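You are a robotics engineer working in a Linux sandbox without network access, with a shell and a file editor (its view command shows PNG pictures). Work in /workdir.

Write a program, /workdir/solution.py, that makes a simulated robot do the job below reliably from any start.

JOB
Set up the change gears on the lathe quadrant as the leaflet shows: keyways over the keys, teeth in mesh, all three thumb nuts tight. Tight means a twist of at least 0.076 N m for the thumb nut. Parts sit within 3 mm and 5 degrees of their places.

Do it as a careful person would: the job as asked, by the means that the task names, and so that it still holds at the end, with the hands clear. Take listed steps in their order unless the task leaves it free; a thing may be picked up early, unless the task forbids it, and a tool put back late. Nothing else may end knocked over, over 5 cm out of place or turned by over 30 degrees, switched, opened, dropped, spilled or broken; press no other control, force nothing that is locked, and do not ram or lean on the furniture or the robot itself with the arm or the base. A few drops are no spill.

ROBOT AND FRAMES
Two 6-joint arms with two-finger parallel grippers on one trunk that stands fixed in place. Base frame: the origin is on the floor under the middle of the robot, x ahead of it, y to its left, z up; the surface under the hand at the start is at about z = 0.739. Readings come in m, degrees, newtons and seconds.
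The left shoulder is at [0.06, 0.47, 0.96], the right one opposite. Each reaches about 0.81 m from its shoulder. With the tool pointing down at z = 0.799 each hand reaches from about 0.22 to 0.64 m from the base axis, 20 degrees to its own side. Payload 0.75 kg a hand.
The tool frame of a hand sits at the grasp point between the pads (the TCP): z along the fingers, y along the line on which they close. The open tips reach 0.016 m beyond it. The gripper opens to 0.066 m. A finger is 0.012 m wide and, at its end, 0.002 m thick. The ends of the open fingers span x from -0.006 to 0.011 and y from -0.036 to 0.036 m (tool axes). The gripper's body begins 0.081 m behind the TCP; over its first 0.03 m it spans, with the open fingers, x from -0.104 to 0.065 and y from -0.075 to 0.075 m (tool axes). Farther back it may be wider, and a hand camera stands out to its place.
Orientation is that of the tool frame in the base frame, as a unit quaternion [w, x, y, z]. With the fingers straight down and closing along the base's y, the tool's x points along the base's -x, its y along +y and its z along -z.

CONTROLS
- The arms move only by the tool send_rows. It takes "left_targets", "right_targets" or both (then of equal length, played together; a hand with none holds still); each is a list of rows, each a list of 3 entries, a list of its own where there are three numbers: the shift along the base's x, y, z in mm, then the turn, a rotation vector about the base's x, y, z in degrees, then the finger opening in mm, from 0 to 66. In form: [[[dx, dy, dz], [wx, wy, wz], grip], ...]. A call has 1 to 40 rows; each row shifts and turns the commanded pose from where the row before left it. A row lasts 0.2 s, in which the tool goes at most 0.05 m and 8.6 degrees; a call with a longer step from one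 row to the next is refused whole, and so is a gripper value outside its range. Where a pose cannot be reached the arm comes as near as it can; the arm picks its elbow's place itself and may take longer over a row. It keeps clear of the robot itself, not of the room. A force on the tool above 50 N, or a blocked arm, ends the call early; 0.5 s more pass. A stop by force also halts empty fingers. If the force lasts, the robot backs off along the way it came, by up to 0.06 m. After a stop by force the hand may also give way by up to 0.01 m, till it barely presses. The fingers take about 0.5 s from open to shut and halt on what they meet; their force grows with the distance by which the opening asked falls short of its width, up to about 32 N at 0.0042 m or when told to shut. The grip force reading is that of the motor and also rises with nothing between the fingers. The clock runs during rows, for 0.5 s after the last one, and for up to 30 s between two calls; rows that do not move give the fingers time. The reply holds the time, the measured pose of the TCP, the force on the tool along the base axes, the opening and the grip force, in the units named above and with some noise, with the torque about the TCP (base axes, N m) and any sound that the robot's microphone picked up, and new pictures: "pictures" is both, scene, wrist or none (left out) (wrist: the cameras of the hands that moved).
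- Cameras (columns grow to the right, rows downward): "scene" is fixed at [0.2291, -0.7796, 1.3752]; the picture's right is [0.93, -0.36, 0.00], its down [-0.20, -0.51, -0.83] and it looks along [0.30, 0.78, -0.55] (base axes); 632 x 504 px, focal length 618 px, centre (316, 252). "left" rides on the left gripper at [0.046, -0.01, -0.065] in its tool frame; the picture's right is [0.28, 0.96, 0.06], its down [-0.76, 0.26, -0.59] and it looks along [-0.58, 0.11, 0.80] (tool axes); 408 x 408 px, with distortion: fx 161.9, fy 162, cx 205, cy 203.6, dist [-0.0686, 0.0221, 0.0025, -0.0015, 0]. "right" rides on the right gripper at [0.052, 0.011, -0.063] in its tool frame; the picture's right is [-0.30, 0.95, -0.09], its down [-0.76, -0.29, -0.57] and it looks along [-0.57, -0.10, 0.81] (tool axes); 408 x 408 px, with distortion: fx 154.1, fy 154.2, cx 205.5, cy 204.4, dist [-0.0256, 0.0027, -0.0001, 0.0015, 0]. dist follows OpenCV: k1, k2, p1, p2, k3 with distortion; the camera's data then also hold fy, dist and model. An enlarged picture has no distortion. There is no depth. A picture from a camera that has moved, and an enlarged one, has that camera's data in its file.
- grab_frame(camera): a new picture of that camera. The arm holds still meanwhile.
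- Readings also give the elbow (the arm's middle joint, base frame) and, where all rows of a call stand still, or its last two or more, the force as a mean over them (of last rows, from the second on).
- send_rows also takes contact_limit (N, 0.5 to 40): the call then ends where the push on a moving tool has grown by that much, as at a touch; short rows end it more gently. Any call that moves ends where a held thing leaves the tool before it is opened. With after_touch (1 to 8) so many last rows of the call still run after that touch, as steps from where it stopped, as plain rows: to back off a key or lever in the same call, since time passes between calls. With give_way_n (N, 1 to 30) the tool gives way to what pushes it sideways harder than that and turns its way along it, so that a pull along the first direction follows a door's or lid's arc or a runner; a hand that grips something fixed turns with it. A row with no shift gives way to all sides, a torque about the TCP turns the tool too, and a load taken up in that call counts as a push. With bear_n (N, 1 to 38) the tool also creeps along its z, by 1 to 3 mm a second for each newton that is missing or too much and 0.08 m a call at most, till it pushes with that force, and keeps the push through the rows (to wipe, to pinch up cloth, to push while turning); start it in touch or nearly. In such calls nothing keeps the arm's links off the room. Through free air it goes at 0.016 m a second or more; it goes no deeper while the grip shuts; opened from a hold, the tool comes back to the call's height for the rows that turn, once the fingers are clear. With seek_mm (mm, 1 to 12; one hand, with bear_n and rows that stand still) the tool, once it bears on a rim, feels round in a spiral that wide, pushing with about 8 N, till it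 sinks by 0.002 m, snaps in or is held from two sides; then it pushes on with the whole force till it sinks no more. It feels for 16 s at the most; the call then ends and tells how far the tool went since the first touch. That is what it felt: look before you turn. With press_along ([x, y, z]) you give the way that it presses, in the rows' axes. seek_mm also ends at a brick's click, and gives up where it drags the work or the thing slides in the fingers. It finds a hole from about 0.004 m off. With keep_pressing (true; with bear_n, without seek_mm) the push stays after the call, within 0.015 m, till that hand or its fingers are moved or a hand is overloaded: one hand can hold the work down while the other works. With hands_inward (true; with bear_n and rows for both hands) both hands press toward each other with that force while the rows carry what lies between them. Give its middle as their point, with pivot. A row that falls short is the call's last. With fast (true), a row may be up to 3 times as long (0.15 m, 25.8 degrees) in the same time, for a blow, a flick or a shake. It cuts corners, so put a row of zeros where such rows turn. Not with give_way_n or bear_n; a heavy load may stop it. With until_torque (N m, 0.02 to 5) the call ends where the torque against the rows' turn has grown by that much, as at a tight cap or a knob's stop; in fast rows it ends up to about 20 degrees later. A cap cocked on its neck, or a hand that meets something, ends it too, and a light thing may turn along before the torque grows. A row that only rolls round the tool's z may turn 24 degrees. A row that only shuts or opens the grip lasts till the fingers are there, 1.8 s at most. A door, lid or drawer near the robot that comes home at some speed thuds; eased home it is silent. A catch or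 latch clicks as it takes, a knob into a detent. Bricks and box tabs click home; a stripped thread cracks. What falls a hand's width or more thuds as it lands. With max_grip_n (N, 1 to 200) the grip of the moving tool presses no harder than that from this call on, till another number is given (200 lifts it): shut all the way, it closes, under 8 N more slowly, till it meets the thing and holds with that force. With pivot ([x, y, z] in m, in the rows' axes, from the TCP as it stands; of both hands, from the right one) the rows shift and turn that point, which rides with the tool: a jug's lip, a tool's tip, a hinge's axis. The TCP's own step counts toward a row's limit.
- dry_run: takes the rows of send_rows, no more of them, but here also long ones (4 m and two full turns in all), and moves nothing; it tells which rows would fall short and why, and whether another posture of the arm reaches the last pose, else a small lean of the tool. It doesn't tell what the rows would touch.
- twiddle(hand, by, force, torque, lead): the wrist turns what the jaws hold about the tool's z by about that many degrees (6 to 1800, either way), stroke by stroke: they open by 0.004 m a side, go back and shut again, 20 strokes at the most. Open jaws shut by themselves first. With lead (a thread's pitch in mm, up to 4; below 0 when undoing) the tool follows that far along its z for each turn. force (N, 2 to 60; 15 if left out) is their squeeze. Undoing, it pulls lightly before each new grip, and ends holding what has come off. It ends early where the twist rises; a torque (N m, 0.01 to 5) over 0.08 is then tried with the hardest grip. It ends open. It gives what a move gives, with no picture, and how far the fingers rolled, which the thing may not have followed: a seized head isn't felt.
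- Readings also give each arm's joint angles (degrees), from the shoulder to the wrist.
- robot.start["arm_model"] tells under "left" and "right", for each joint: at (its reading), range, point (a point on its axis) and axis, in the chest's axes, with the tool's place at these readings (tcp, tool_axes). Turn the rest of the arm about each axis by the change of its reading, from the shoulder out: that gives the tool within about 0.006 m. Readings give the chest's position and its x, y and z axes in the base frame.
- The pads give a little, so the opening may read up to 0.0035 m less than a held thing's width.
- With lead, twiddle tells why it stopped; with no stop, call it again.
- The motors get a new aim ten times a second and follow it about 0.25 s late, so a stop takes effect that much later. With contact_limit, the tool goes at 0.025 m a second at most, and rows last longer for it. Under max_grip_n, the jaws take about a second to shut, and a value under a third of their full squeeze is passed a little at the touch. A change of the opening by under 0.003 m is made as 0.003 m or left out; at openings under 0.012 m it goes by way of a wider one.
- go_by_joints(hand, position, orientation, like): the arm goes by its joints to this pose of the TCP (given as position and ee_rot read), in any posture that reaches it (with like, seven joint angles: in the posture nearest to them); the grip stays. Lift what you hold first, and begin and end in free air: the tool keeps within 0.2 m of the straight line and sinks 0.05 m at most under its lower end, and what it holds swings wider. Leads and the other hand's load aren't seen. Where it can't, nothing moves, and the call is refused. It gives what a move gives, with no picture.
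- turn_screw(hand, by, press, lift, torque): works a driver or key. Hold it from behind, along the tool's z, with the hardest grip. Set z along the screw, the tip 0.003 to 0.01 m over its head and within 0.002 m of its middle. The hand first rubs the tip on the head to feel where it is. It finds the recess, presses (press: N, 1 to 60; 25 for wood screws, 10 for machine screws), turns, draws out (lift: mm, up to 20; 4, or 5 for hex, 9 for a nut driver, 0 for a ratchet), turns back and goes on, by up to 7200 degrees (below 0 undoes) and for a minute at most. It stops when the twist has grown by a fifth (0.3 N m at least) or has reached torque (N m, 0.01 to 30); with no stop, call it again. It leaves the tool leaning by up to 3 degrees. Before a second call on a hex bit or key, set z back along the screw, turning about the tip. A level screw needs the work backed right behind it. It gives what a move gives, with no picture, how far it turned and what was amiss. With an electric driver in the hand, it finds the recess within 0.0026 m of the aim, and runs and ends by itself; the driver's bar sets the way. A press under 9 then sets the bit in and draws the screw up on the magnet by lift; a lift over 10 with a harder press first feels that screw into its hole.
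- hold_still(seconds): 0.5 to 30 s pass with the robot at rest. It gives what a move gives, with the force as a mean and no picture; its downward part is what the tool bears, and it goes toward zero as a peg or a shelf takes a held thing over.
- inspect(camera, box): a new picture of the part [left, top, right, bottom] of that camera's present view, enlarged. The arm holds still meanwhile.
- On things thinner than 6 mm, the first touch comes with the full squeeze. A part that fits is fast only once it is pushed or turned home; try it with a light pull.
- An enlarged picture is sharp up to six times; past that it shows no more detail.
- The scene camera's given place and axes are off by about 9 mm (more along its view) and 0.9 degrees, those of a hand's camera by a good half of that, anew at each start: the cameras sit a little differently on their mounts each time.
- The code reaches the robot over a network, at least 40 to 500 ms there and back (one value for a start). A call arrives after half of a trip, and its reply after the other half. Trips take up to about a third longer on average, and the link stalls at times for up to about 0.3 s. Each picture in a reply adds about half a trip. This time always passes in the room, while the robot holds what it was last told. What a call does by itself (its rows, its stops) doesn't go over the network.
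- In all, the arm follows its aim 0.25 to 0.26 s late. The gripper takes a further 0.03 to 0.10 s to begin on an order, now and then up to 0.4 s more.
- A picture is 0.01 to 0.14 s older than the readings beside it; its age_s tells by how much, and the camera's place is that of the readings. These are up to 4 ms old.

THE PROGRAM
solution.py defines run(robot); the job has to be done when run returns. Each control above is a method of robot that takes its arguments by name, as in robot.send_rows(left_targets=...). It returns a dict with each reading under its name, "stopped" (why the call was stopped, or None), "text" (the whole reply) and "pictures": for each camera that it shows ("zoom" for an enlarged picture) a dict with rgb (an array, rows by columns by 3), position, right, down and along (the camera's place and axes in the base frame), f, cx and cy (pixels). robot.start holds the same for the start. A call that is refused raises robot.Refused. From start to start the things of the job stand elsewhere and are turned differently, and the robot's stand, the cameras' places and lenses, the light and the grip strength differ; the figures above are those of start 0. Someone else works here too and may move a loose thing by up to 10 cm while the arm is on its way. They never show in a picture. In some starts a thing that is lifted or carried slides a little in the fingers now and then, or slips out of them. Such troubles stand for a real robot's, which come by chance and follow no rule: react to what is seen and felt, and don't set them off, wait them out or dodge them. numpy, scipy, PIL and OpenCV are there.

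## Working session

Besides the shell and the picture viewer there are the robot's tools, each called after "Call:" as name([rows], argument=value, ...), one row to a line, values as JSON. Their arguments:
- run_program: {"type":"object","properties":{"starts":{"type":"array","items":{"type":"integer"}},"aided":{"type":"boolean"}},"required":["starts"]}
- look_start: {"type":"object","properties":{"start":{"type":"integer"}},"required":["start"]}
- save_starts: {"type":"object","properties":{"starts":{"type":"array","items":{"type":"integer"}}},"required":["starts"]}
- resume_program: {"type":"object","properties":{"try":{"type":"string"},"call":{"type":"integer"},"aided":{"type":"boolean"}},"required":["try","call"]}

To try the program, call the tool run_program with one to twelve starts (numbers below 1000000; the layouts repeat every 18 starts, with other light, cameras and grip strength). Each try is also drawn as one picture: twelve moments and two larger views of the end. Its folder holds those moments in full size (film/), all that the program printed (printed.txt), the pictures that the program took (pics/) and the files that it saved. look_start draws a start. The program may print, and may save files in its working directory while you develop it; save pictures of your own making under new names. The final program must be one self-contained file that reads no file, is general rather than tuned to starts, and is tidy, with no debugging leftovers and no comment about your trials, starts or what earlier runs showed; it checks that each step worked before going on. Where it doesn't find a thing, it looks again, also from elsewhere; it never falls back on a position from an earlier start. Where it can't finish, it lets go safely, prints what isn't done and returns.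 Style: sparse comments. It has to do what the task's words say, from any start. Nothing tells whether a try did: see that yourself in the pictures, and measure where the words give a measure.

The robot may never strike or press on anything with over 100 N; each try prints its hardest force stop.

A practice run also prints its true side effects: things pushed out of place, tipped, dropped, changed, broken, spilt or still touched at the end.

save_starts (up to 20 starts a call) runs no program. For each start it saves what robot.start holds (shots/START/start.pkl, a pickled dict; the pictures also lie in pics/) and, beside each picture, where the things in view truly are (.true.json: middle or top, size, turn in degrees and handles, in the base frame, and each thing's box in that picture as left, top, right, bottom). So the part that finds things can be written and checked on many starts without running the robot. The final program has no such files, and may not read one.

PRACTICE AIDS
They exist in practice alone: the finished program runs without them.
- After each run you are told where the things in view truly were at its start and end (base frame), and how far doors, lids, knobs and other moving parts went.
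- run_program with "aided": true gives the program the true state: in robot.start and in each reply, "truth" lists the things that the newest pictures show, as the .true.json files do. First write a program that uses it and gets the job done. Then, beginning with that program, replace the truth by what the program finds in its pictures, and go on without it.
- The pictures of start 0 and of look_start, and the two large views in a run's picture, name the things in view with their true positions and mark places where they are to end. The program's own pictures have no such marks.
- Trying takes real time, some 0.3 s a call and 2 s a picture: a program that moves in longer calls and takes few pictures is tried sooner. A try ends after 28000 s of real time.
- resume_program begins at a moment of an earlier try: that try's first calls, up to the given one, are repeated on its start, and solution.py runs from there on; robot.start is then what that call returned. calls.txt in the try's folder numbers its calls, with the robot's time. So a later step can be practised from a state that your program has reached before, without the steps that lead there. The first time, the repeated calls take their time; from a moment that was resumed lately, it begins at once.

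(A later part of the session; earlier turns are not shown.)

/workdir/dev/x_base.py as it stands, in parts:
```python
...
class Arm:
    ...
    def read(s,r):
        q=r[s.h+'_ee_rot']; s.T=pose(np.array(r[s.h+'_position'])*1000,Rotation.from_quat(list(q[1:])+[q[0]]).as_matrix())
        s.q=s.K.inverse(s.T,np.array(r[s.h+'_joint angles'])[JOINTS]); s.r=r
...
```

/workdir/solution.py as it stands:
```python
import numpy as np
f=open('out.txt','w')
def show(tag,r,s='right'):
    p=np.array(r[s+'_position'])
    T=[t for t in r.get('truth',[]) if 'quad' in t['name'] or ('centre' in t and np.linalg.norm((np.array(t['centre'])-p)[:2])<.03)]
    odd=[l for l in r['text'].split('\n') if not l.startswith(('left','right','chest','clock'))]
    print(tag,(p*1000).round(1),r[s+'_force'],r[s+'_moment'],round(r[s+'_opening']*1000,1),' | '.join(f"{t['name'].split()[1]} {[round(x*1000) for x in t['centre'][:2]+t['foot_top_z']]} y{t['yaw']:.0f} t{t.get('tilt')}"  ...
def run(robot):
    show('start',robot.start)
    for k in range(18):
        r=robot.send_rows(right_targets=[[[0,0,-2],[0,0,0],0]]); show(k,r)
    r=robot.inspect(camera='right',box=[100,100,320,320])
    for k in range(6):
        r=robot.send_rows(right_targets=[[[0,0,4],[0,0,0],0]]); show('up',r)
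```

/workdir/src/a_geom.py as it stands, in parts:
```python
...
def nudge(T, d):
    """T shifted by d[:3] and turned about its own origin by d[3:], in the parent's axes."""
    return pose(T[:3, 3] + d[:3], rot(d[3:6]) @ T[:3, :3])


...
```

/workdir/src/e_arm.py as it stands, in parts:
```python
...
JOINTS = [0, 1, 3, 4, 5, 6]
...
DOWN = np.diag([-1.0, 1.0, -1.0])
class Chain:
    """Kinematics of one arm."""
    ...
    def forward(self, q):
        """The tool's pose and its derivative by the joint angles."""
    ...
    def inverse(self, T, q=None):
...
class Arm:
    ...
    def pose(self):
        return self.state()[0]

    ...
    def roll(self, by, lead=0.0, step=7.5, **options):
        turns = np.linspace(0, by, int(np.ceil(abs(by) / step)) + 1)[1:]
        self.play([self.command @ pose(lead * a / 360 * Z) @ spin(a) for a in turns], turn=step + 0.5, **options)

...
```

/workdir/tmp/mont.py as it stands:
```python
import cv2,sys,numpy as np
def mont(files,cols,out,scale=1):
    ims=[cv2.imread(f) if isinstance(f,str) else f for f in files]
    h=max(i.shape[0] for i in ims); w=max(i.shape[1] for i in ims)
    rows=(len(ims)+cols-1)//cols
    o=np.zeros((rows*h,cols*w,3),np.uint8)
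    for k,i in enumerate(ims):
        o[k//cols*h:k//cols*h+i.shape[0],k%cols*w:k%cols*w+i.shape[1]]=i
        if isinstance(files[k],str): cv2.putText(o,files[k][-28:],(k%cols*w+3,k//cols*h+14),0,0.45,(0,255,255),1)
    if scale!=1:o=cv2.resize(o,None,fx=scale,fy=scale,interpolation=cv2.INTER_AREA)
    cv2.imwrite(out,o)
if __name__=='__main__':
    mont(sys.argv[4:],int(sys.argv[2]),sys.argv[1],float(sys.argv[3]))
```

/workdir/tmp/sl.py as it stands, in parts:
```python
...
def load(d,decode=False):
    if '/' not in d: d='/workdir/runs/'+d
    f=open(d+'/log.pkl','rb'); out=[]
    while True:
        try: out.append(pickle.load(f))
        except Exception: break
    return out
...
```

```bash
cd /workdir; cat runs/026_start2/out.txt | cut -c1-260
```

```text
start [304.4  -2.9 804.1] [-3.9, -6.9, 5.6] [-0.09, 0.07, -0.02] 59.3 quadrant [296, -36, 739, 790] y-86 t0 | bush [309, 0, 758, 782] y-86 t0 | iron [309, 0, 781, 793] y-86 t0 
0 [304.4  -2.7 803.7] [-3.2, -6.3, 7.4] [-0.24, 0.13, -0.11] 59.3 quadrant [296, -36, 739, 790] y-86 t0 | bush [309, 0, 758, 782] y-86 t0 | iron [309, 0, 780, 793] y-86 t1 
1 [304.7  -2.3 803.2] [-2.9, -7.3, 8.9] [-0.27, 0.14, -0.04] 59.3 quadrant [296, -35, 739, 790] y-86 t0 | bush [309, 0, 758, 782] y-86 t0 | iron [310, 1, 778, 794] y-86 t4 
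2 [305.   -1.7 803. ] [-4.1, -10.8, 12.1] [-0.27, 0.1, -0.08] 59.3 quadrant [297, -35, 739, 790] y-86 t0 | bush [309, 1, 758, 782] y-86 t0 | iron [310, 1, 777, 794] y-86 t4 
3 [ 3.057e+02 -8.000e-01  8.029e+02] [-3.8, -9.5, 12.4] [-0.29, 0.1, 0.04] 59.3 quadrant [297, -34, 739, 790] y-86 t0 | bush [310, 2, 758, 782] y-86 t0 | iron [310, 2, 776, 795] y-86 t6 
4 [ 3.061e+02 -1.000e-01  8.013e+02] [-3.4, -8.6, 11.5] [-0.27, 0.06, -0.02] 59.4 quadrant [297, -34, 739, 790] y-86 t0 | bush [310, 2, 758, 782] y-86 t0 | iron [310, 3, 769, 800] y-85 t14 
5 [3.064e+02 4.000e-01 8.008e+02] [-5.0, -10.2, 14.4] [-0.28, 0.02, 0.04] 59.3 quadrant [297, -33, 739, 790] y-86 t0 | bush [310, 2, 758, 782] y-86 t0 | iron [311, 3, 767, 801] y-84 t17 
6 [3.067e+02 7.000e-01 8.006e+02] [-3.9, -9.3, 15.8] [-0.3, 0.06, 0.0] 59.3 quadrant [298, -33, 739, 790] y-86 t0 | bush [310, 3, 758, 782] y-86 t0 | iron [311, 4, 767, 801] y-84 t17 
7 [307.6   2.3 800.6] [-3.7, -10.4, 16.2] [-0.3, 0.0, 0.01] 59.3 quadrant [298, -31, 739, 790] y-86 t0 | bush [311, 4, 758, 782] y-86 t0 | iron [312, 5, 766, 801] y-84 t17 
8 [308.    3.3 800.3] [-3.5, -9.9, 17.7] [-0.25, 0.06, 0.04] 59.3 quadrant [299, -30, 739, 790] y-86 t0 | bush [311, 5, 758, 782] y-86 t0 | iron [312, 6, 766, 802] y-84 t18 
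9 [308.5   4.6 800.3] [-3.6, -10.1, 19.8] [-0.27, 0.03, 0.02] 59.3 quadrant [299, -29, 739, 790] y-86 t0 | bush [312, 7, 758, 782] y-86 t0 | iron [313, 8, 766, 802] y-84 t18 
10 [308.9   5.4 800.4] [-3.7, -10.6, 20.4] [-0.3, -0.03, 0.04] 59.3 quadrant [300, -28, 739, 790] y-86 t0 | bush [312, 8, 758, 782] y-86 t0 | iron [313, 9, 766, 802] y-84 t18 
11 [309.4   6.6 800.3] [-4.3, -10.2, 21.7] [-0.27, -0.04, 0.02] 59.3 quadrant [300, -27, 739, 790] y-86 t0 | bush [313, 9, 758, 782] y-86 t0 | iron [314, 10, 766, 802] y-84 t18 
12 [309.9   7.5 800.3] [-4.5, -10.1, 22.6] [-0.28, -0.01, 0.04] 59.3 quadrant [301, -26, 739, 790] y-86 t0 | bush [313, 10, 758, 782] y-86 t0 | iron [314, 11, 766, 802] y-84 t18 
13 [310.1   8.3 800.2] [-4.5, -11.5, 23.3] [-0.3, -0.05, 0.0] 59.3 quadrant [301, -25, 739, 790] y-86 t0 | bush [313, 11, 758, 782] y-85 t0 | iron [314, 12, 766, 802] y-84 t18 
14 [311.    9.4 800.1] [-4.5, -11.4, 24.4] [-0.24, -0.06, 0.02] 59.3 quadrant [301, -24, 739, 790] y-86 t0 | bush [314, 12, 758, 782] y-85 t0 | iron [315, 13, 766, 802] y-84 t18 
15 [311.3  10.6 800.4] [-4.6, -11.8, 25.0] [-0.24, -0.07, 0.01] 59.3 quadrant [302, -22, 739, 790] y-86 t0 | bush [314, 13, 758, 782] y-85 t0 | iron [315, 14, 766, 802] y-84 t18 
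16 [311.5  11.2 800.2] [-4.5, -11.7, 26.8] [-0.26, -0.06, 0.02] 59.3 quadrant [302, -22, 739, 790] y-86 t0 | bush [315, 14, 758, 782] y-85 t0 | iron [316, 15, 766, 802] y-84 t18 
17 [311.9  12.4 800.3] [-5.2, -12.4, 28.4] [-0.29, -0.07, 0.0] 59.3 quadrant [303, -20, 739, 790] y-86 t0 | bush [315, 15, 758, 782] y-85 t0 | iron [316, 16, 766, 802] y-84 t18 
up [311.9  12.5 800.4] [-4.0, -9.9, 23.5] [0.0, -0.21, 0.09] 59.3 quadrant [303, -20, 739, 790] y-86 t0 | bush [315, 15, 758, 782] y-85 t0 | iron [316, 16, 766, 802] y-84 t18 
up [311.7  12.4 800.5] [-1.0, -4.2, 17.2] [0.18, -0.3, 0.08] 59.3 quadrant [303, -20, 739, 790] y-86 t0 | bush [315, 15, 758, 782] y-85 t0 | iron [316, 16, 766, 802] y-84 t18 
up [311.5  11.9 800.5] [0.6, -1.0, 12.8] [0.29, -0.26, 0.04] 59.3 quadrant [303, -20, 739, 790] y-86 t0 | bush [315, 15, 758, 782] y-85 t0 | iron [316, 16, 766, 802] y-84 t18 
up [310.9  11.1 800.7] [0.9, 0.4, 10.8] [0.37, -0.26, 0.07] 59.3 quadrant [302, -21, 739, 790] y-86 t0 | bush [314, 14, 758, 782] y-86 t0 | iron [315, 15, 766, 802] y-84 t18 
up [310.    9.6 800.4] [1.2, 2.0, 9.5] [0.34, -0.19, 0.01] 59.3 quadrant [301, -23, 739, 790] y-86 t0 | bush [313, 12, 758, 782] y-86 t0 | iron [314, 13, 766, 802] y-84 t18 
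up [309.    7.8 800.6] [1.5, 4.5, 6.1] [0.31, -0.12, -0.04] 59.3 quadrant [300, -25, 739, 790] y-86 t0 | bush [312, 10, 758, 782] y-86 t0 | iron [313, 11, 766, 802] y-84 t18 
```

```bash
cd /workdir; ls runs/026_start2/pics runs/026_start2/film; python3 tmp/mont.py tmp/a.png 2 1.5 runs/025_start2/pics/*zoom.png runs/026_start2/pics/*zoom.png; cd tmp; cp a.png b.png; python3 sf.py 024_start2 475 482 494 size=600 cols=3 crop=0.6
```

```text
runs/026_start2/film:
00_630s.png
01_630s.png
02_630s.png
03_663s.png
04_663s.png
05_663s.png
06_663s.png
07_663s.png
08_663s.png
09_679s.png
10_679s.png
11_679s.png

runs/026_start2/pics:
543_zoom.json
543_zoom.png
```

View /workdir/tmp/b.png

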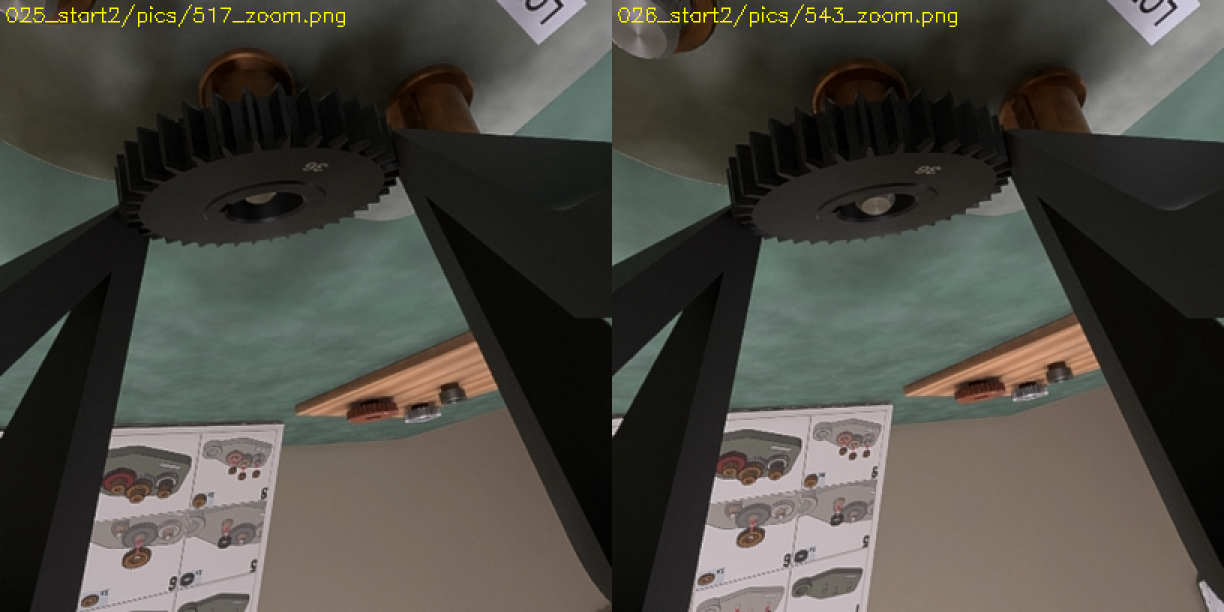

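View /workdir/tmp/a.png

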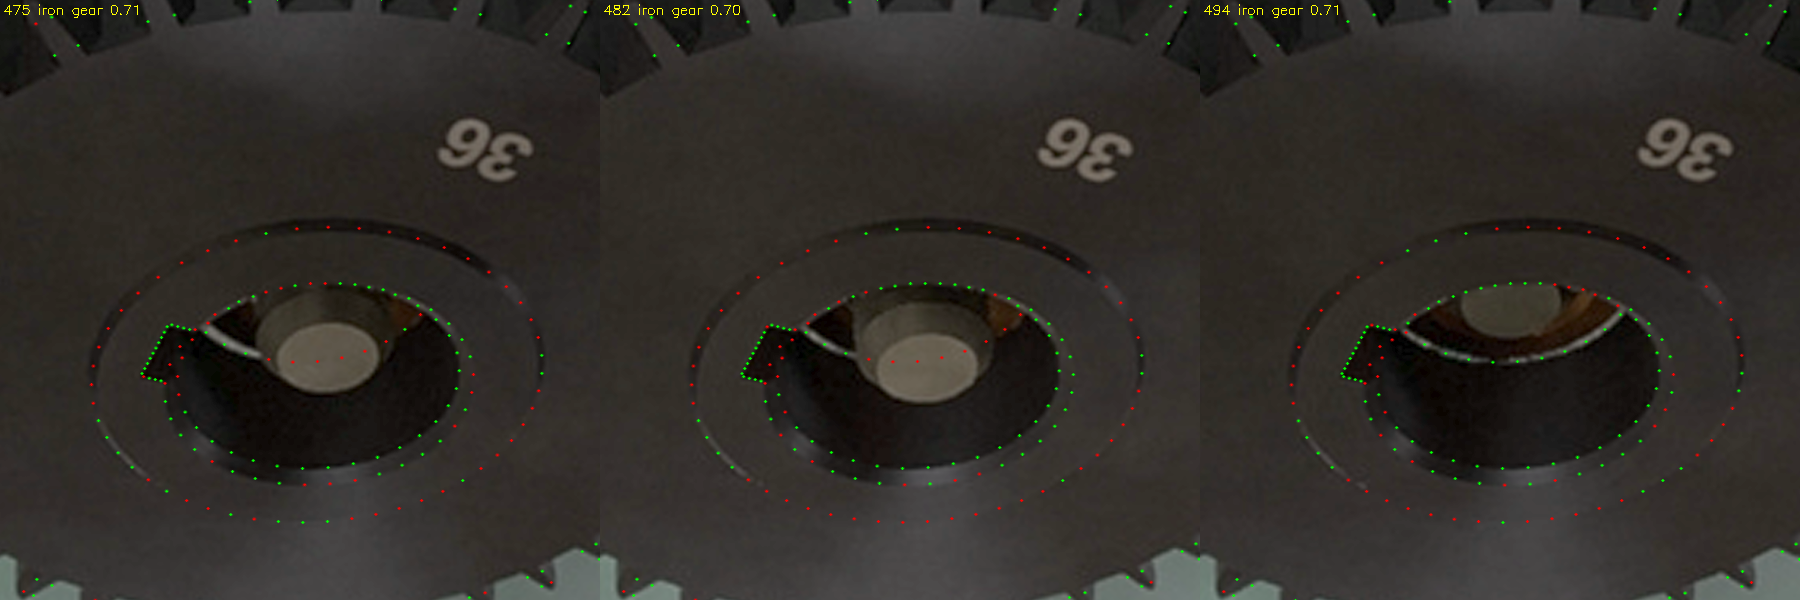

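```bash
cd /workdir; python3 - <<'E'
s=open('dev/p1.py').read().split('def run')[0].replace("import numpy as np","import numpy as np\nnp.set_printoptions(suppress=True)")
open('dev/p0.py','w').write(s+'''def mv(robot,d=(0,0,0),w=(0,0,0),g=0,n=1,s='right',**k):
    r=robot.send_rows(**{s+'_targets':[[list(map(float,d)),list(map(float,w)),g]]*n},**k); show((list(d),list(w),g,n),r,s); return r
''')
E
cat > dev/p1.py <<'E'
def run(robot):
    show('start',robot.start)
    mv(robot,(0,0,2))
    for g in (57,60,63,66,66): mv(robot,g=g)
    robot.inspect(camera='right',box=[100,100,320,320])
    mv(robot,(0,0,4),g=66,n=8)
    robot.inspect(camera='right',box=[100,60,320,280])
    robot.inspect(camera='scene',box=[130,230,250,330])
    r=robot.grab_frame(camera='scene')
    r=robot.grab_frame(camera='left')
E
cat dev/p0.py dev/p1.py > solution.py
```

```text
(no output)
```

Call:
resume_program(try="024_start2", call=473, aided=true)

```text
start 2: the program ran to its end; ended at 667 s after 12 calls; force stops 0; side effects: none; picture: runs/027_start2/film.png
truly, at the start (base frame, m): lathe quadrant middle [0.555, 0.04, 0.764], turned -82.0 degrees; keyed bush middle [0.48, 0.45, 0.762], turned -2.0 degrees; keyed bush middle [0.608, 0.499, 0.751], turned -20.0 degrees; keyed bush middle [0.444, 0.3, 0.762], turned -52.0 degrees; small steel gear middle [0.615, 0.409, 0.762], turned 41.0 degrees; large iron gear middle [0.649, -0.223, 0.762], turned -72.0 degrees; small brass gear middle [0.624, -0.134, 0.762], turned -156.0 degrees; large fibre gear middle [0.606, 0.317, 0.762], turned -90.0 degrees; gear spacer middle [0.537, 0.37, 0.762], turned 175.0 degrees; gear spacer middle [0.565, -0.198, 0.762], turned -164.0 degrees; thumb nut middle [0.468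, -0.148, 0.757], turned -142.0 degrees; thumb nut middle [0.635, -0.343, 0.746], turned -58.0 degrees; thumb nut middle [0.503, -0.287, 0.757], turned -172.0 degrees
truly, at the end (base frame, m): lathe quadrant middle [0.296, -0.036, 0.764], turned -86.0 degrees; keyed bush middle [0.309, 0.0, 0.77], turned -86.0 degrees; keyed bush middle [0.289, -0.045, 0.77], turned -89.0 degrees; keyed bush middle [0.289, 0.044, 0.77], turned -87.0 degrees; small steel gear middle [0.615, 0.409, 0.762], turned 41.0 degrees; large iron gear middle [0.309, 0.0, 0.782], turned -86.0 degrees; small brass gear middle [0.623, -0.134, 0.762], turned -156.0 degrees; large fibre gear middle [0.606, 0.317, 0.762], turned -90.0 degrees; gear spacer middle [0.537, 0.37, 0.762], turned 175.0 degrees; gear spacer middle [0.564, -0.198, 0.762], turned -164.0 degrees; thumb nut middle [0.467, -0.148, 0.757], turned -143.0 degrees; thumb nut middle [0.635, -0.343, 0.746], turned -58.0 degrees; thumb nut middle [0.502, -0.287, 0.757], turned -172.0 degrees; gear parts board middle [0.573, -0.196, 0.75], turned -74.0 degrees; gear parts board middle [0.546, 0.369, 0.75], turned -95.0 degrees
```

```bash
cd /workdir; cat runs/027_start2/out.txt | cut -c1-260; python3 tmp/mont.py tmp/a.png 3 1 runs/027_start2/pics/*.png
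```

```text
start [304.4  -2.9 804.1] [-3.9, -6.9, 5.6] [-0.09, 0.07, -0.02] 59.3 quadrant [296, -36, 739, 790] y-86 t0 | bush [309, 0, 758, 782] y-86 t0 | iron [309, 0, 781, 793] y-86 t0 
([0, 0, 2], [0, 0, 0], 0, 1) [304.3  -2.8 804.1] [-2.6, -5.1, 2.7] [0.08, 0.0, -0.02] 59.3 quadrant [296, -36, 739, 790] y-86 t0 | bush [309, 0, 758, 782] y-86 t0 | iron [309, 0, 781, 792] y-86 t0 
([0, 0, 0], [0, 0, 0], 57, 1) [304.   -2.8 803.9] [-1.6, -2.8, 2.6] [0.06, 0.0, -0.03] 59.6 quadrant [296, -36, 739, 790] y-86 t0 | bush [309, 0, 758, 782] y-86 t0 | iron [309, 0, 781, 792] y-86 t0 
([0, 0, 0], [0, 0, 0], 60, 1) [303.7  -2.6 803.8] [-1.9, -3.6, 2.1] [0.02, 0.01, -0.04] 60.0 quadrant [296, -36, 739, 790] y-86 t0 | bush [309, 0, 758, 782] y-86 t0 | iron [309, 0, 773, 791] y-86 t5 
([0, 0, 0], [0, 0, 0], 63, 1) [303.9  -2.8 803.8] [-1.6, -4.2, 2.5] [0.11, 0.0, 0.05] 63.0 quadrant [296, -36, 739, 790] y-86 t0 | bush [309, 0, 758, 782] y-86 t0 | iron [309, 0, 773, 791] y-86 t5 
([0, 0, 0], [0, 0, 0], 66, 1) [304.1  -3.  803.8] [-2.0, -4.2, 2.0] [0.07, 0.01, 0.01] 66.0 quadrant [296, -36, 739, 790] y-86 t0 | bush [309, 0, 758, 782] y-86 t0 | iron [309, 0, 773, 791] y-86 t5 
([0, 0, 0], [0, 0, 0], 66, 1) [304.1  -3.  803.8] [-1.9, -4.6, 2.0] [0.05, -0.03, 0.03] 66.0 quadrant [296, -36, 739, 790] y-86 t0 | bush [309, 0, 758, 782] y-86 t0 | iron [309, 0, 773, 791] y-86 t5 
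([0, 0, 4], [0, 0, 0], 66, 8) [302.   -7.3 819.7] [-0.7, -0.3, -5.4] [0.07, -0.05, -0.04] 66.0 quadrant [296, -36, 739, 790] y-86 t0 | bush [309, 0, 758, 782] y-86 t0 | iron [309, 0, 773, 791] y-86 t5 
```

View /workdir/tmp/a.png

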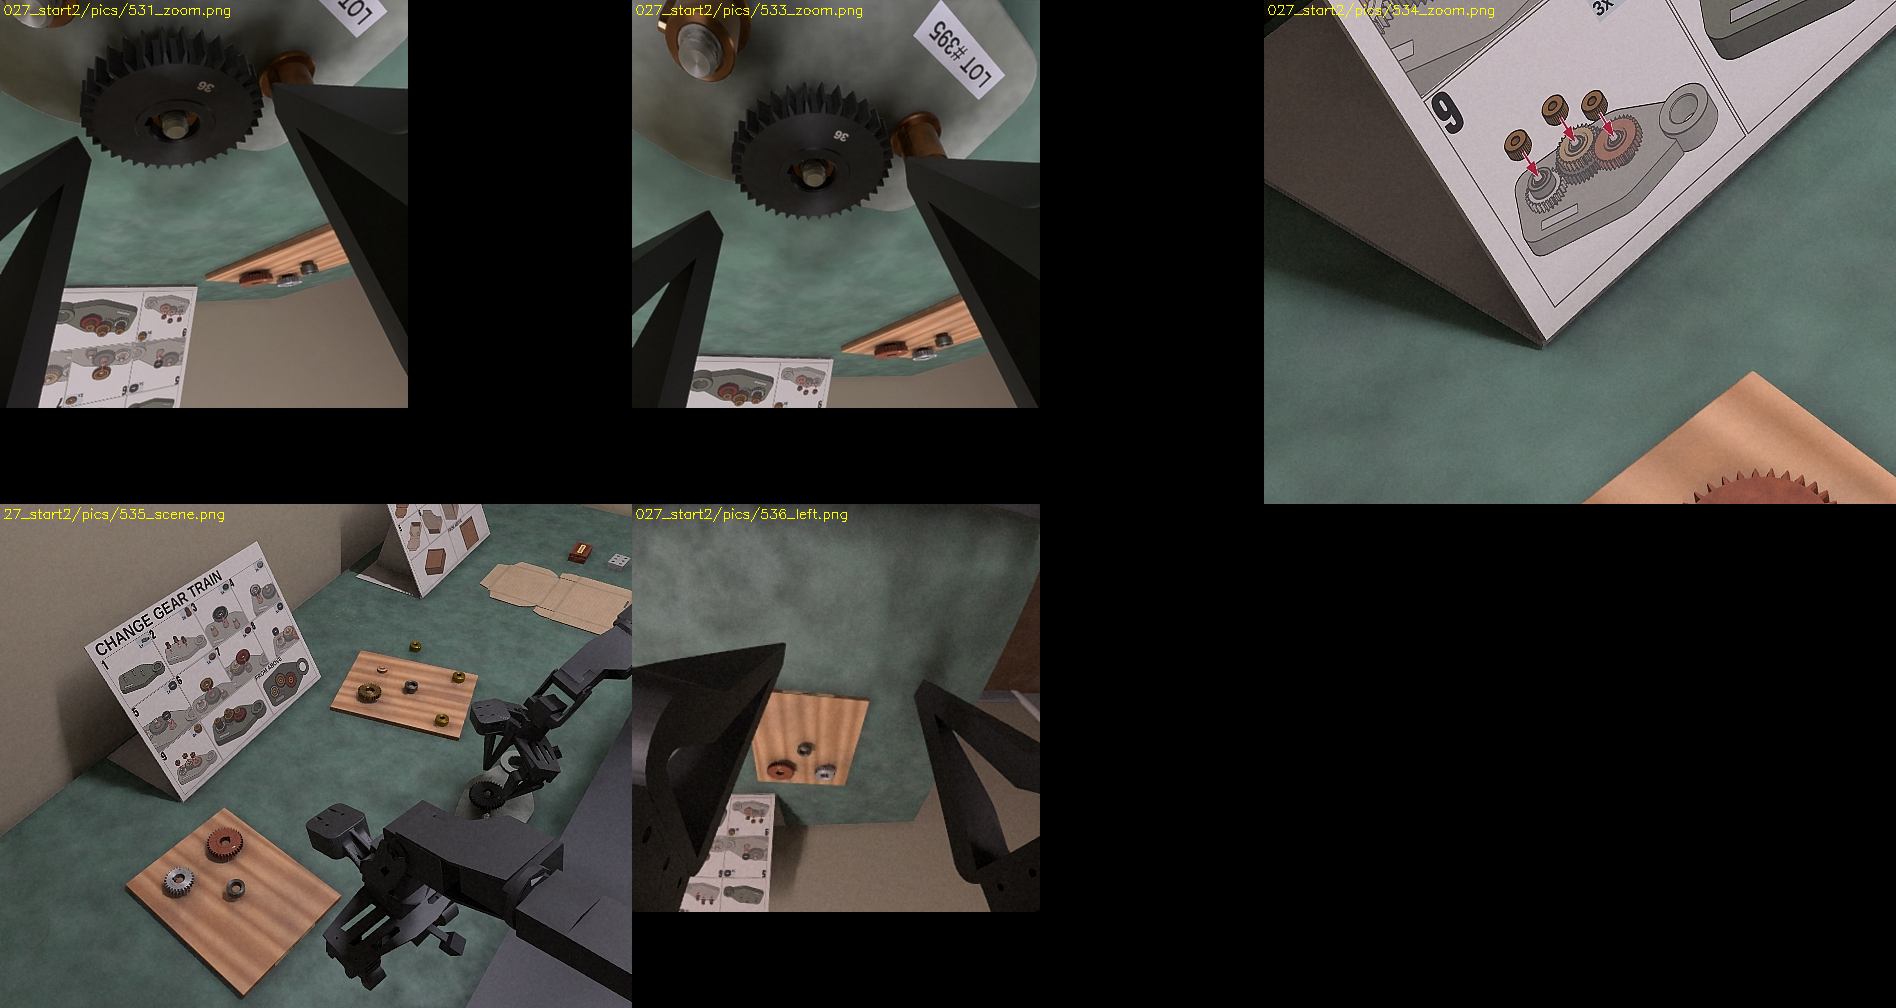

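```bash
cd /workdir/tmp && cat > t2.py <<'E'
from sl import *
from e_arm import *
L=load('024_start2'); st=L[0][3]
D={}
for s in('left','right'):
    ch=Chain(st,s)
    def rd(r): return pose(np.array(r[s+'_position'])*1000,Rotation.from_quat(np.roll(r[s+'_ee_rot'],-1)).as_matrix())
    cmd=pose(rd(st)[:3,3],DOWN); rows=[]; qp=None
    for e in L:
        if e[0]!='send_rows' or s+'_targets' not in e[2]: continue
        for d,w,g in e[2][s+'_targets']: cmd=nudge(cmd,np.r_[d,w])
        r=e[3]; q=ch.inverse(rd(r),np.array(r[s+'_joint angles'])[JOINTS]); qc=ch.inverse(cmd,q)
        T,J=ch.forward(q); Jr=J.copy(); Jr[:3]*=180/np.pi/1000
        tau=Jr.T@np.r_[r[s+'_force'],r[s+'_moment']]
        if qp is not None: rows.append(np.r_[e[1],q,qc-q,tau,q-qp,norm(J[:3],axis=0),len(e[2][s+'_targets'])])
        qp=q
        if r['stopped']: cmd=rd(r)
    R=np.array(rows); D[s]=R
    for j in range(6):
        x,y,dq=R[:,7+j],R[:,13+j],R[:,19+j]
        k=np.polyfit(np.diff(x),np.diff(y),1)[0]
        print(s,j,'K Nm/deg %.3f'%k,'lever mm/deg %.1f'%np.median(R[:,25+j]),'| lag fwd %.2f±%.2f back %.2f±%.2f stuck frac %.2f'%(x[dq>.03].mean(),x[dq>.03].std(),x[dq<-.03].mean(),x[dq<-.03].std(),(abs(dq)<.03).mean()),'tau fwd %.3f±%.3f back %.3f±%.3f'%(y[dq>.03].mean(),y[dq>.03].std(),y[dq<-.03].mean(),y[dq<-.03].std()))
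pickle.dump(D,open('j24.pkl','wb'))
R=D['left']
for r in R[(R[:,0]>=228)&(R[:,0]<=290)]: print(int(r[0]),int(r[-1]),'dq',r[19:25].round(2),'lag',r[7:13].round(2))
E
python3 t2.py
```

```text
left 0 K Nm/deg -1.103 lever mm/deg 9.3 | lag fwd 0.37±0.45 back 0.04±0.23 stuck frac 0.53 tau fwd -0.339±0.529 back 0.146±0.333
left 1 K Nm/deg -1.723 lever mm/deg 9.7 | lag fwd 0.05±0.53 back -0.81±0.77 stuck frac 0.25 tau fwd -0.002±1.585 back 0.326±1.981
left 2 K Nm/deg -4.090 lever mm/deg 7.4 | lag fwd 0.13±0.53 back -0.46±0.39 stuck frac 0.14 tau fwd -1.151±1.737 back 1.992±1.602
left 3 K Nm/deg -0.143 lever mm/deg 3.2 | lag fwd 0.09±0.24 back 0.09±0.26 stuck frac 0.19 tau fwd -0.011±0.135 back -0.045±0.150
left 4 K Nm/deg -0.905 lever mm/deg 3.5 | lag fwd -1.33±0.27 back -1.35±0.29 stuck frac 0.09 tau fwd 0.800±1.348 back -0.127±1.353
left 5 K Nm/deg -0.151 lever mm/deg 0.0 | lag fwd 0.43±0.33 back 0.19±0.33 stuck frac 0.18 tau fwd -0.046±0.058 back 0.035±0.065
right 0 K Nm/deg -0.730 lever mm/deg 9.4 | lag fwd -0.08±0.22 back -0.27±0.24 stuck frac 0.51 tau fwd -0.104±0.342 back 0.052±0.331
right 1 K Nm/deg -1.826 lever mm/deg 9.7 | lag fwd 0.57±0.99 back -0.44±0.89 stuck frac 0.28 tau fwd 0.072±1.656 back 1.090±2.120
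right 2 K Nm/deg -4.393 lever mm/deg 7.5 | lag fwd -0.27±0.58 back -0.72±0.48 stuck frac 0.16 tau fwd -0.871±2.055 back 1.710±1.708
right 3 K Nm/deg -0.003 lever mm/deg 3.1 | lag fwd 0.50±2.20 back 0.40±1.80 stuck frac 0.23 tau fwd -0.002±0.130 back -0.004±0.128
right 4 K Nm/deg -1.407 lever mm/deg 3.5 | lag fwd -1.22±0.50 back -1.36±0.44 stuck frac 0.10 tau fwd 0.401±1.405 back -0.156±1.455
right 5 K Nm/deg -0.017 lever mm/deg 0.0 | lag fwd 0.03±1.78 back -0.27±2.15 stuck frac 0.16 tau fwd -0.036±0.049 back 0.034±0.053
229 3 dq [-0.26  3.24 -4.06  0.63  3.6   0.44] lag [-0.4   0.17 -0.61  0.49 -1.16  0.27]
230 1 dq [-0.08  0.01 -0.27  0.26  0.26 -0.25] lag [-0.37 -1.15  0.06  0.3  -1.42 -0.22]
231 1 dq [-0.17  0.04 -0.03  0.15 -0.21 -0.37] lag [-0.16 -1.25  0.74  0.04 -1.48  0.11]
232 1 dq [ 0.05 -0.    0.21 -0.1   0.35  0.33] lag [ 0.17 -1.32  0.6  -0.03 -1.62  0.49]
233 1 dq [-0.01  0.   -0.01 -0.11 -0.46 -0.23] lag [ 0.08 -1.4   0.32  0.17 -1.43  0.09]
234 1 dq [-0.01  0.11 -0.21  0.16  0.66  0.11] lag [ 0.12 -1.58  0.56  0.13 -1.77  0.52]
235 1 dq [ 0.03 -0.22  0.43 -0.31 -0.83  0.13] lag [ 0.11 -1.47  0.48  0.28 -1.34  0.16]
236 1 dq [-0.04 -0.   -0.53  0.21  0.69 -0.1 ] lag [ 0.07 -1.51 -0.02  0.34 -1.67 -0.05]
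237 1 dq [-0.    0.09  0.4   0.17 -0.95  0.03] lag [ 0.17 -0.24  0.83  0.06 -1.55  0.11]
238 1 dq [ 0.01  0.12  0.59 -0.01 -0.45 -0.25] lag [ 0.18  0.08  0.39 -0.08 -1.55  0.26]
239 1 dq [ 0.01  0.26 -0.22 -0.16 -0.09  0.06] lag [ 0.15 -0.07 -0.34  0.09 -1.5   0.69]
240 1 dq [-0.03 -0.11  0.1   0.17 -0.19  0.07] lag [ 0.17 -0.1   0.05  0.07 -1.34  0.53]
241 1 dq [ 0.01  0.04 -0.08 -0.11  0.09  0.05] lag [ 0.25  0.09 -0.22 -0.01 -1.24  0.34]
242 1 dq [ 0.05 -0.04  0.14 -0.05  0.05  0.06] lag [ 0.18  0.17 -0.1   0.14 -1.3   0.16]
243 1 dq [-0.01  0.2  -0.12  0.16  0.23 -0.06] lag [ 0.09  0.02 -0.42  0.04 -1.57  0.07]
244 1 dq [-0.   -0.01 -0.28 -0.27  0.03 -0.08] lag [ 0.12 -0.55  0.21  0.13 -1.84  0.28]
245 1 dq [ 0.04 -0.05  0.71  0.12 -0.71  0.16] lag [ 0.09 -0.46  0.2   0.3  -1.18  0.31]
246 1 dq [-0.05  0.11 -0.75  0.1   0.85 -0.08] lag [ 0.06 -0.34 -0.17  0.1  -1.63  0.02]
247 1 dq [-0.01  0.01  0.15  0.   -0.42 -0.02] lag [ 0.2   0.29  0.89 -0.01 -2.03  0.19]
248 1 dq [ 0.04  0.09 -0.17 -0.22  0.69  0.11] lag [ 0.19 -1.65  0.28  0.2  -1.56  0.17]
251 1 dq [ 0.1  -0.96  2.39 -0.13 -3.02  0.3 ] lag [ 0.24 -1.75  0.97  0.09 -1.81  0.54]
252 1 dq [ 0.06 -0.19  0.4  -0.1  -0.42  0.1 ] lag [-0.09 -1.7   0.65  0.45 -1.43  0.09]
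253 1 dq [-0.03 -0.07 -0.26  0.1   0.54 -0.13] lag [-0.22 -1.71  0.21  0.45 -1.63 -0.02]
254 1 dq [ 0.01 -0.14  0.2   0.   -0.32 -0.08] lag [-0.19 -1.65  0.75  0.42 -1.67  0.36]
255 1 dq [-0.02 -0.05  0.02  0.06  0.13  0.12] lag [-0.21 -1.59  0.26  0.39 -1.63  0.44]
256 1 dq [0. 0. 0. 0. 0. 0.] lag [-0.18 -1.39  0.18  0.35 -1.77  0.18]
257 1 dq [0. 0. 0. 0. 0. 0.] lag [-0.19 -1.42  0.18  0.36 -1.8   0.18]
258 1 dq [-0.   -0.07  0.11  0.06 -0.44 -0.18] lag [-0.2  -1.37  0.07  0.32 -1.38  0.35]
259 1 dq [-0.05 -0.03  0.06  0.11 -0.08  0.23] lag [-0.16 -0.04  0.2   0.15 -1.68  0.52]
260 3 dq [-0.09  0.    0.53  0.11 -0.58 -0.13] lag [ 0.03  0.29 -0.03 -0.06 -1.58  0.15]
261 1 dq [ 0.03  0.1  -0.73 -0.17  1.1  -0.06] lag [ 0.2  -1.02 -0.27  0.08 -1.5   0.54]
264 1 dq [ 0.1  -1.56  2.68 -0.47 -2.81  0.43] lag [ 0.55 -1.6   0.64 -0.12 -1.67  0.79]
265 1 dq [ 0.14 -0.15  0.29 -0.22 -0.29  0.23] lag [ 0.48 -0.76 -0.39  0.03 -1.21  0.61]
266 1 dq [-0.01  0.06 -0.13 -0.11  0.12 -0.13] lag [ 0.44 -0.22 -0.63  0.23 -1.13  0.34]
267 1 dq [ 0.05 -0.   -0.02  0.06  0.12  0.03] lag [ 0.45 -0.36 -0.67  0.3  -1.21  0.63]
268 1 dq [ 0.02  0.03 -0.25 -0.05  0.11  0.04] lag [ 0.35 -0.35 -0.47  0.3  -1.39  0.56]
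269 1 dq [-0.04 -0.01  0.17  0.17 -0.37 -0.1 ] lag [ 0.35 -0.46 -0.02  0.2  -1.13  0.58]
270 1 dq [ 0.07 -0.01 -0.   -0.28  0.27  0.34] lag [ 0.39 -0.41 -0.63  0.3  -1.13  0.49]
271 1 dq [-0.04  0.05 -0.11  0.22  0.2  -0.13] lag [ 0.29 -0.42 -0.54  0.36 -1.41 -0.06]
272 1 dq [ 0.04 -0.05  0.39 -0.   -1.11  0.05] lag [ 0.36  0.22 -0.03  0.16 -0.99  0.05]
273 3 dq [-0.03  0.1  -0.15  0.06  0.15 -0.3 ] lag [ 0.3   0.45 -0.6   0.11 -1.4   0.24]
274 1 dq [ 0.05 -0.05 -0.39  0.    0.96  1.28] lag [ 0.24 -1.43 -0.65  0.02 -1.06  0.75]
277 1 dq [-0.05  0.04  0.18 -0.17 -0.52  0.12] lag [ 0.21 -0.69  0.45  0.16 -1.3   0.52]
278 1 dq [ 0.04  0.06 -0.08 -0.05  0.17  0.06] lag [ 0.19 -1.07  0.11  0.41 -1.15  0.13]
279 1 dq [-0.04  0.    0.12  0.33 -0.28 -0.1 ] lag [ 0.14 -0.01  0.57  0.16 -1.6   0.07]
280 3 dq [ 0.01 -0.09  0.24 -0.   -0.41  0.01] lag [ 0.22  0.42  0.44 -0.07 -1.65  0.28]
281 1 dq [ 0.02 -0.14 -0.22 -0.27  1.13 -0.77] lag [ 0.25 -1.63 -0.37  0.21 -1.42 -0.07]
284 1 dq [ 0.   -0.07  0.34  0.17 -0.73  0.42] lag [ 0.22 -0.08 -0.12  0.23 -1.21  0.53]
285 1 dq [-0.03 -0.02  0.01 -0.05  0.16 -0.  ] lag [ 0.2  -0.02 -0.89  0.18 -1.03 -0.  ]
286 1 dq [ 0.06  0.09 -0.49 -0.17  0.35  0.05] lag [ 0.21 -0.07 -0.47  0.39 -1.43 -0.06]
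287 1 dq [-0.05 -0.09  0.41  0.28 -0.57 -0.4 ] lag [ 0.13 -0.26  0.18  0.31 -1.14  0.19]
288 1 dq [ 0.02  0.21  0.06 -0.22 -0.16  0.53] lag [ 0.21  0.2  -0.52  0.24 -1.36  0.36]
289 1 dq [ 0.    0.29 -0.05  0.06 -0.13 -0.11] lag [ 0.16  0.25 -0.14  0.4  -1.68 -0.2 ]
290 1 dq [-0.    0.05 -0.73  0.11  0.87 -1.77] lag [ 0.3  -1.55 -0.31  0.28 -1.35  0.01]
```

```bash
cd /workdir/tmp && cat > t3.py <<'E'
from sl import *
D=pickle.load(open('j24.pkl','rb')); R=D['left']; K=np.radians([43,265,227,10,37,10.4])
for r in R[(R[:,0]>=228)&(R[:,0]<=258)]: print(int(r[0]),int(r[-1]),'dq',r[19:25].round(2),'lag',r[7:13].round(2),'tau/K',(-r[13:19]/K).round(2),'diff',(r[7:13]+r[13:19]/K).round(2))
E
python3 t3.py | sed 's/  */ /g'; sed -n 1,40p ../runs/024_start2/calls.txt | cut -c1-200 | tail -5; python3 - <<'E'
import sys; sys.path.insert(0,'/workdir/tmp')
from sl import *
for e in load('024_start2'):
    if e[0]=='send_rows' and 239<=e[1]<=245: print(e[1],np.round(e[2]['left_targets'][0][0],2),np.round(e[2]['left_targets'][0][1],2),e[3]['left_position'],e[3]['left_ee_rot'],e[3]['left_joint angles'],e[3]['left_elbow'],e[3]['clock'])
E
```

```text
229 3 dq [-0.26 3.24 -4.06 0.63 3.6 0.44] lag [-0.4 0.17 -0.61 0.49 -1.16 0.27] tau/K [-0.75 -0.35 -1.03 -0.61 -4.35 0.2 ] diff [0.35 0.52 0.42 1.1 3.19 0.07]
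230 1 dq [-0.08 0.01 -0.27 0.26 0.26 -0.25] lag [-0.37 -1.15 0.06 0.3 -1.42 -0.22] tau/K [-0.38 -0.14 0.09 -0.55 0.89 -0.52] diff [ 0. -1.01 -0.02 0.85 -2.31 0.3 ]
231 1 dq [-0.17 0.04 -0.03 0.15 -0.21 -0.37] lag [-0.16 -1.25 0.74 0.04 -1.48 0.11] tau/K [-0.31 0.18 0.84 -0.37 4.06 -0.41] diff [ 0.15 -1.43 -0.1 0.4 -5.54 0.52]
232 1 dq [ 0.05 -0. 0.21 -0.1 0.35 0.33] lag [ 0.17 -1.32 0.6 -0.03 -1.62 0.49] tau/K [ 0.28 -0.17 0.29 0.39 2.24 0.46] diff [-0.11 -1.16 0.3 -0.42 -3.86 0.02]
233 1 dq [-0.01 0. -0.01 -0.11 -0.46 -0.23] lag [ 0.08 -1.4 0.32 0.17 -1.43 0.09] tau/K [ 0.18 -0.03 0.68 0.42 3.77 -0.3 ] diff [-0.1 -1.37 -0.36 -0.25 -5.2 0.39]
234 1 dq [-0.01 0.11 -0.21 0.16 0.66 0.11] lag [ 0.12 -1.58 0.56 0.13 -1.77 0.52] tau/K [-0.24 -0.15 0.34 0.34 2.48 0.53] diff [ 0.36 -1.43 0.22 -0.2 -4.25 -0.01]
235 1 dq [ 0.03 -0.22 0.43 -0.31 -0.83 0.13] lag [ 0.11 -1.47 0.48 0.28 -1.34 0.16] tau/K [0.27 0.07 1. 0.37 5.14 0.57] diff [-0.16 -1.54 -0.52 -0.09 -6.48 -0.41]
236 1 dq [-0.04 -0. -0.53 0.21 0.69 -0.1 ] lag [ 0.07 -1.51 -0.02 0.34 -1.67 -0.05] tau/K [ 0.36 -0.55 -0.49 0.81 -0.73 -0.07] diff [-0.29 -0.97 0.47 -0.47 -0.94 0.02]
237 1 dq [-0. 0.09 0.4 0.17 -0.95 0.03] lag [ 0.17 -0.24 0.83 0.06 -1.55 0.11] tau/K [ 0.24 0.38 0.53 0.76 1.51 -0.15] diff [-0.07 -0.62 0.3 -0.69 -3.06 0.26]
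238 1 dq [ 0.01 0.12 0.59 -0.01 -0.45 -0.25] lag [ 0.18 0.08 0.39 -0.08 -1.55 0.26] tau/K [ 0.37 0.13 -0.07 -0.15 -0.81 -0.53] diff [-0.19 -0.05 0.47 0.07 -0.74 0.79]
239 1 dq [ 0.01 0.26 -0.22 -0.16 -0.09 0.06] lag [ 0.15 -0.07 -0.34 0.09 -1.5 0.69] tau/K [-0.2 -0.29 -0.86 -0.34 -3.81 0.35] diff [0.36 0.22 0.53 0.43 2.31 0.34]
240 1 dq [-0.03 -0.11 0.1 0.17 -0.19 0.07] lag [ 0.17 -0.1 0.05 0.07 -1.34 0.53] tau/K [-0.45 0.07 -0.03 0.14 -0.44 0.75] diff [ 0.63 -0.17 0.08 -0.07 -0.9 -0.22]
241 1 dq [ 0.01 0.04 -0.08 -0.11 0.09 0.05] lag [ 0.25 0.09 -0.22 -0.01 -1.24 0.34] tau/K [ 0.06 -0.2 -0.57 0.16 -2.43 0.52] diff [ 0.18 0.29 0.35 -0.17 1.19 -0.18]
242 1 dq [ 0.05 -0.04 0.14 -0.05 0.05 0.06] lag [ 0.18 0.17 -0.1 0.14 -1.3 0.16] tau/K [-0.76 -0.09 -0.38 -1.25 -1.81 0.47] diff [ 0.94 0.25 0.28 1.39 0.51 -0.3 ]
243 1 dq [-0.01 0.2 -0.12 0.16 0.23 -0.06] lag [ 0.09 0.02 -0.42 0.04 -1.57 0.07] tau/K [-0.26 -0.37 -0.95 0.09 -4. -0.25] diff [ 0.35 0.39 0.53 -0.05 2.43 0.32]
244 1 dq [-0. -0.01 -0.28 -0.27 0.03 -0.08] lag [ 0.12 -0.55 0.21 0.13 -1.84 0.28] tau/K [-0.72 -0.04 -0.36 -1.43 -1.89 0.31] diff [ 0.84 -0.51 0.57 1.56 0.05 -0.03]
245 1 dq [ 0.04 -0.05 0.71 0.12 -0.71 0.16] lag [ 0.09 -0.46 0.2 0.3 -1.18 0.31] tau/K [0.02 0.24 0.63 0.52 2.51 0.42] diff [ 0.07 -0.7 -0.43 -0.22 -3.7 -0.12]
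246 1 dq [-0.05 0.11 -0.75 0.1 0.85 -0.08] lag [ 0.06 -0.34 -0.17 0.1 -1.63 0.02] tau/K [ 0.06 -0.54 -1.05 0.4 -3.82 -0.18] diff [ 0. 0.2 0.88 -0.31 2.19 0.2 ]
247 1 dq [-0.01 0.01 0.15 0. -0.42 -0.02] lag [ 0.2 0.29 0.89 -0.01 -2.03 0.19] tau/K [-0.22 1.08 0.86 -1.33 0.88 -0.59] diff [ 0.41 -0.79 0.03 1.32 -2.91 0.77]
248 1 dq [ 0.04 0.09 -0.17 -0.22 0.69 0.11] lag [ 0.19 -1.65 0.28 0.2 -1.56 0.17] tau/K [-0.17 -0.35 0.08 0.11 1.53 0.26] diff [ 0.35 -1.3 0.2 0.09 -3.09 -0.09]
251 1 dq [ 0.1 -0.96 2.39 -0.13 -3.02 0.3 ] lag [ 0.24 -1.75 0.97 0.09 -1.81 0.54] tau/K [0.4 0. 0.93 0.4 4.84 0.4 ] diff [-0.16 -1.76 0.04 -0.31 -6.65 0.14]
252 1 dq [ 0.06 -0.19 0.4 -0.1 -0.42 0.1 ] lag [-0.09 -1.7 0.65 0.45 -1.43 0.09] tau/K [ 0.18 -0.08 0.66 0.79 3.78 -0.08] diff [-0.27 -1.62 -0. -0.33 -5.21 0.17]
253 1 dq [-0.03 -0.07 -0.26 0.1 0.54 -0.13] lag [-0.22 -1.71 0.21 0.45 -1.63 -0.02] tau/K [-0.33 -0.51 -0.33 -0.74 0.05 -0.56] diff [ 0.11 -1.2 0.54 1.19 -1.68 0.53]
254 1 dq [ 0.01 -0.14 0.2 0. -0.32 -0.08] lag [-0.19 -1.65 0.75 0.42 -1.67 0.36] tau/K [0.37 0.16 0.94 1.2 4.42 0.54] diff [-0.55 -1.81 -0.19 -0.77 -6.09 -0.18]
255 1 dq [-0.02 -0.05 0.02 0.06 0.13 0.12] lag [-0.21 -1.59 0.26 0.39 -1.63 0.44] tau/K [-0.61 -0.38 -0.09 -0.05 0.8 0.65] diff [ 0.4 -1.22 0.36 0.44 -2.43 -0.2 ]
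256 1 dq [0. 0. 0. 0. 0. 0.] lag [-0.18 -1.39 0.18 0.35 -1.77 0.18] tau/K [-0.24 -0.42 -0.35 0.18 -0.52 0.43] diff [ 0.06 -0.98 0.53 0.17 -1.25 -0.25]
257 1 dq [0. 0. 0. 0. 0. 0.] lag [-0.19 -1.42 0.18 0.36 -1.8 0.18] tau/K [-0.46 -0.29 -0.19 -0.11 -0.15 0.6 ] diff [ 0.27 -1.13 0.37 0.47 -1.65 -0.42]
258 1 dq [-0. -0.07 0.11 0.06 -0.44 -0.18] lag [-0.2 -1.37 0.07 0.32 -1.38 0.35] tau/K [-0.26 -0.07 0.53 0.1 2.9 0.32] diff [ 0.05 -1.3 -0.46 0.22 -4.28 0.04]
36 46.1 s send_rows
37 47.5 s send_rows
38 47.8 s inspect
39 49.9 s send_rows
40 50.2 s inspect
239 [ 2.42 -4.28  3.55] [-0.77 -0.42  0.5 ] [0.3112, -0.0003, 0.8097] [-0.027, 0.587, 0.809, 0.01] [61.8, 48.3, 0.0, 62.3, 0.3, 72.6, -10.3] [0.1849, 0.238, 1.115] 375.4
240 [-1.29  1.67 -1.03] [ 0.2   0.27 -0.02] [0.3112, -0.0008, 0.8102] [-0.026, 0.586, 0.81, 0.008] [61.8, 48.3, 0.0, 62.3, 0.4, 72.5, -10.2] [0.1849, 0.238, 1.115] 376.5
241 [ 0.1  -0.63 -0.52] [ 0.14 -0.12 -0.3 ] [0.3114, -0.0007, 0.8102] [-0.026, 0.586, 0.81, 0.009] [61.8, 48.3, 0.0, 62.3, 0.4, 72.5, -10.2] [0.1849, 0.238, 1.115] 377.5
242 [-0.78  1.23 -1.62] [ 0.21  0.22 -0.06] [0.3108, -0.0001, 0.8099] [-0.027, 0.586, 0.81, 0.01] [61.8, 48.4, 0.0, 62.3, 0.3, 72.7, -10.2] [0.1849, 0.238, 1.115] 378.5
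243 [ 1.78 -1.72  1.64] [-0.4  -0.15 -0.03] [0.3101, 0.0003, 0.8087] [-0.03, 0.586, 0.81, 0.01] [61.8, 48.5, 0.0, 62.3, 0.5, 72.9, -10.2] [0.185, 0.2371, 1.114] 379.5
244 [ 0.55 -0.25  3.73] [-0.33 -0.37  0.05] [0.3116, -0.0005, 0.8101] [-0.027, 0.587, 0.809, 0.011] [61.8, 48.5, 0.0, 62.0, 0.2, 72.9, -10.2] [0.185, 0.2371, 1.114] 380.7
245 [-2.65  2.71 -3.69] [0.48 0.56 0.27] [0.3104, 0.0002, 0.8071] [-0.027, 0.586, 0.81, 0.01] [61.8, 48.5, 0.0, 62.6, 0.4, 72.3, -10.2] [0.185, 0.2371, 1.114] 381.7
```

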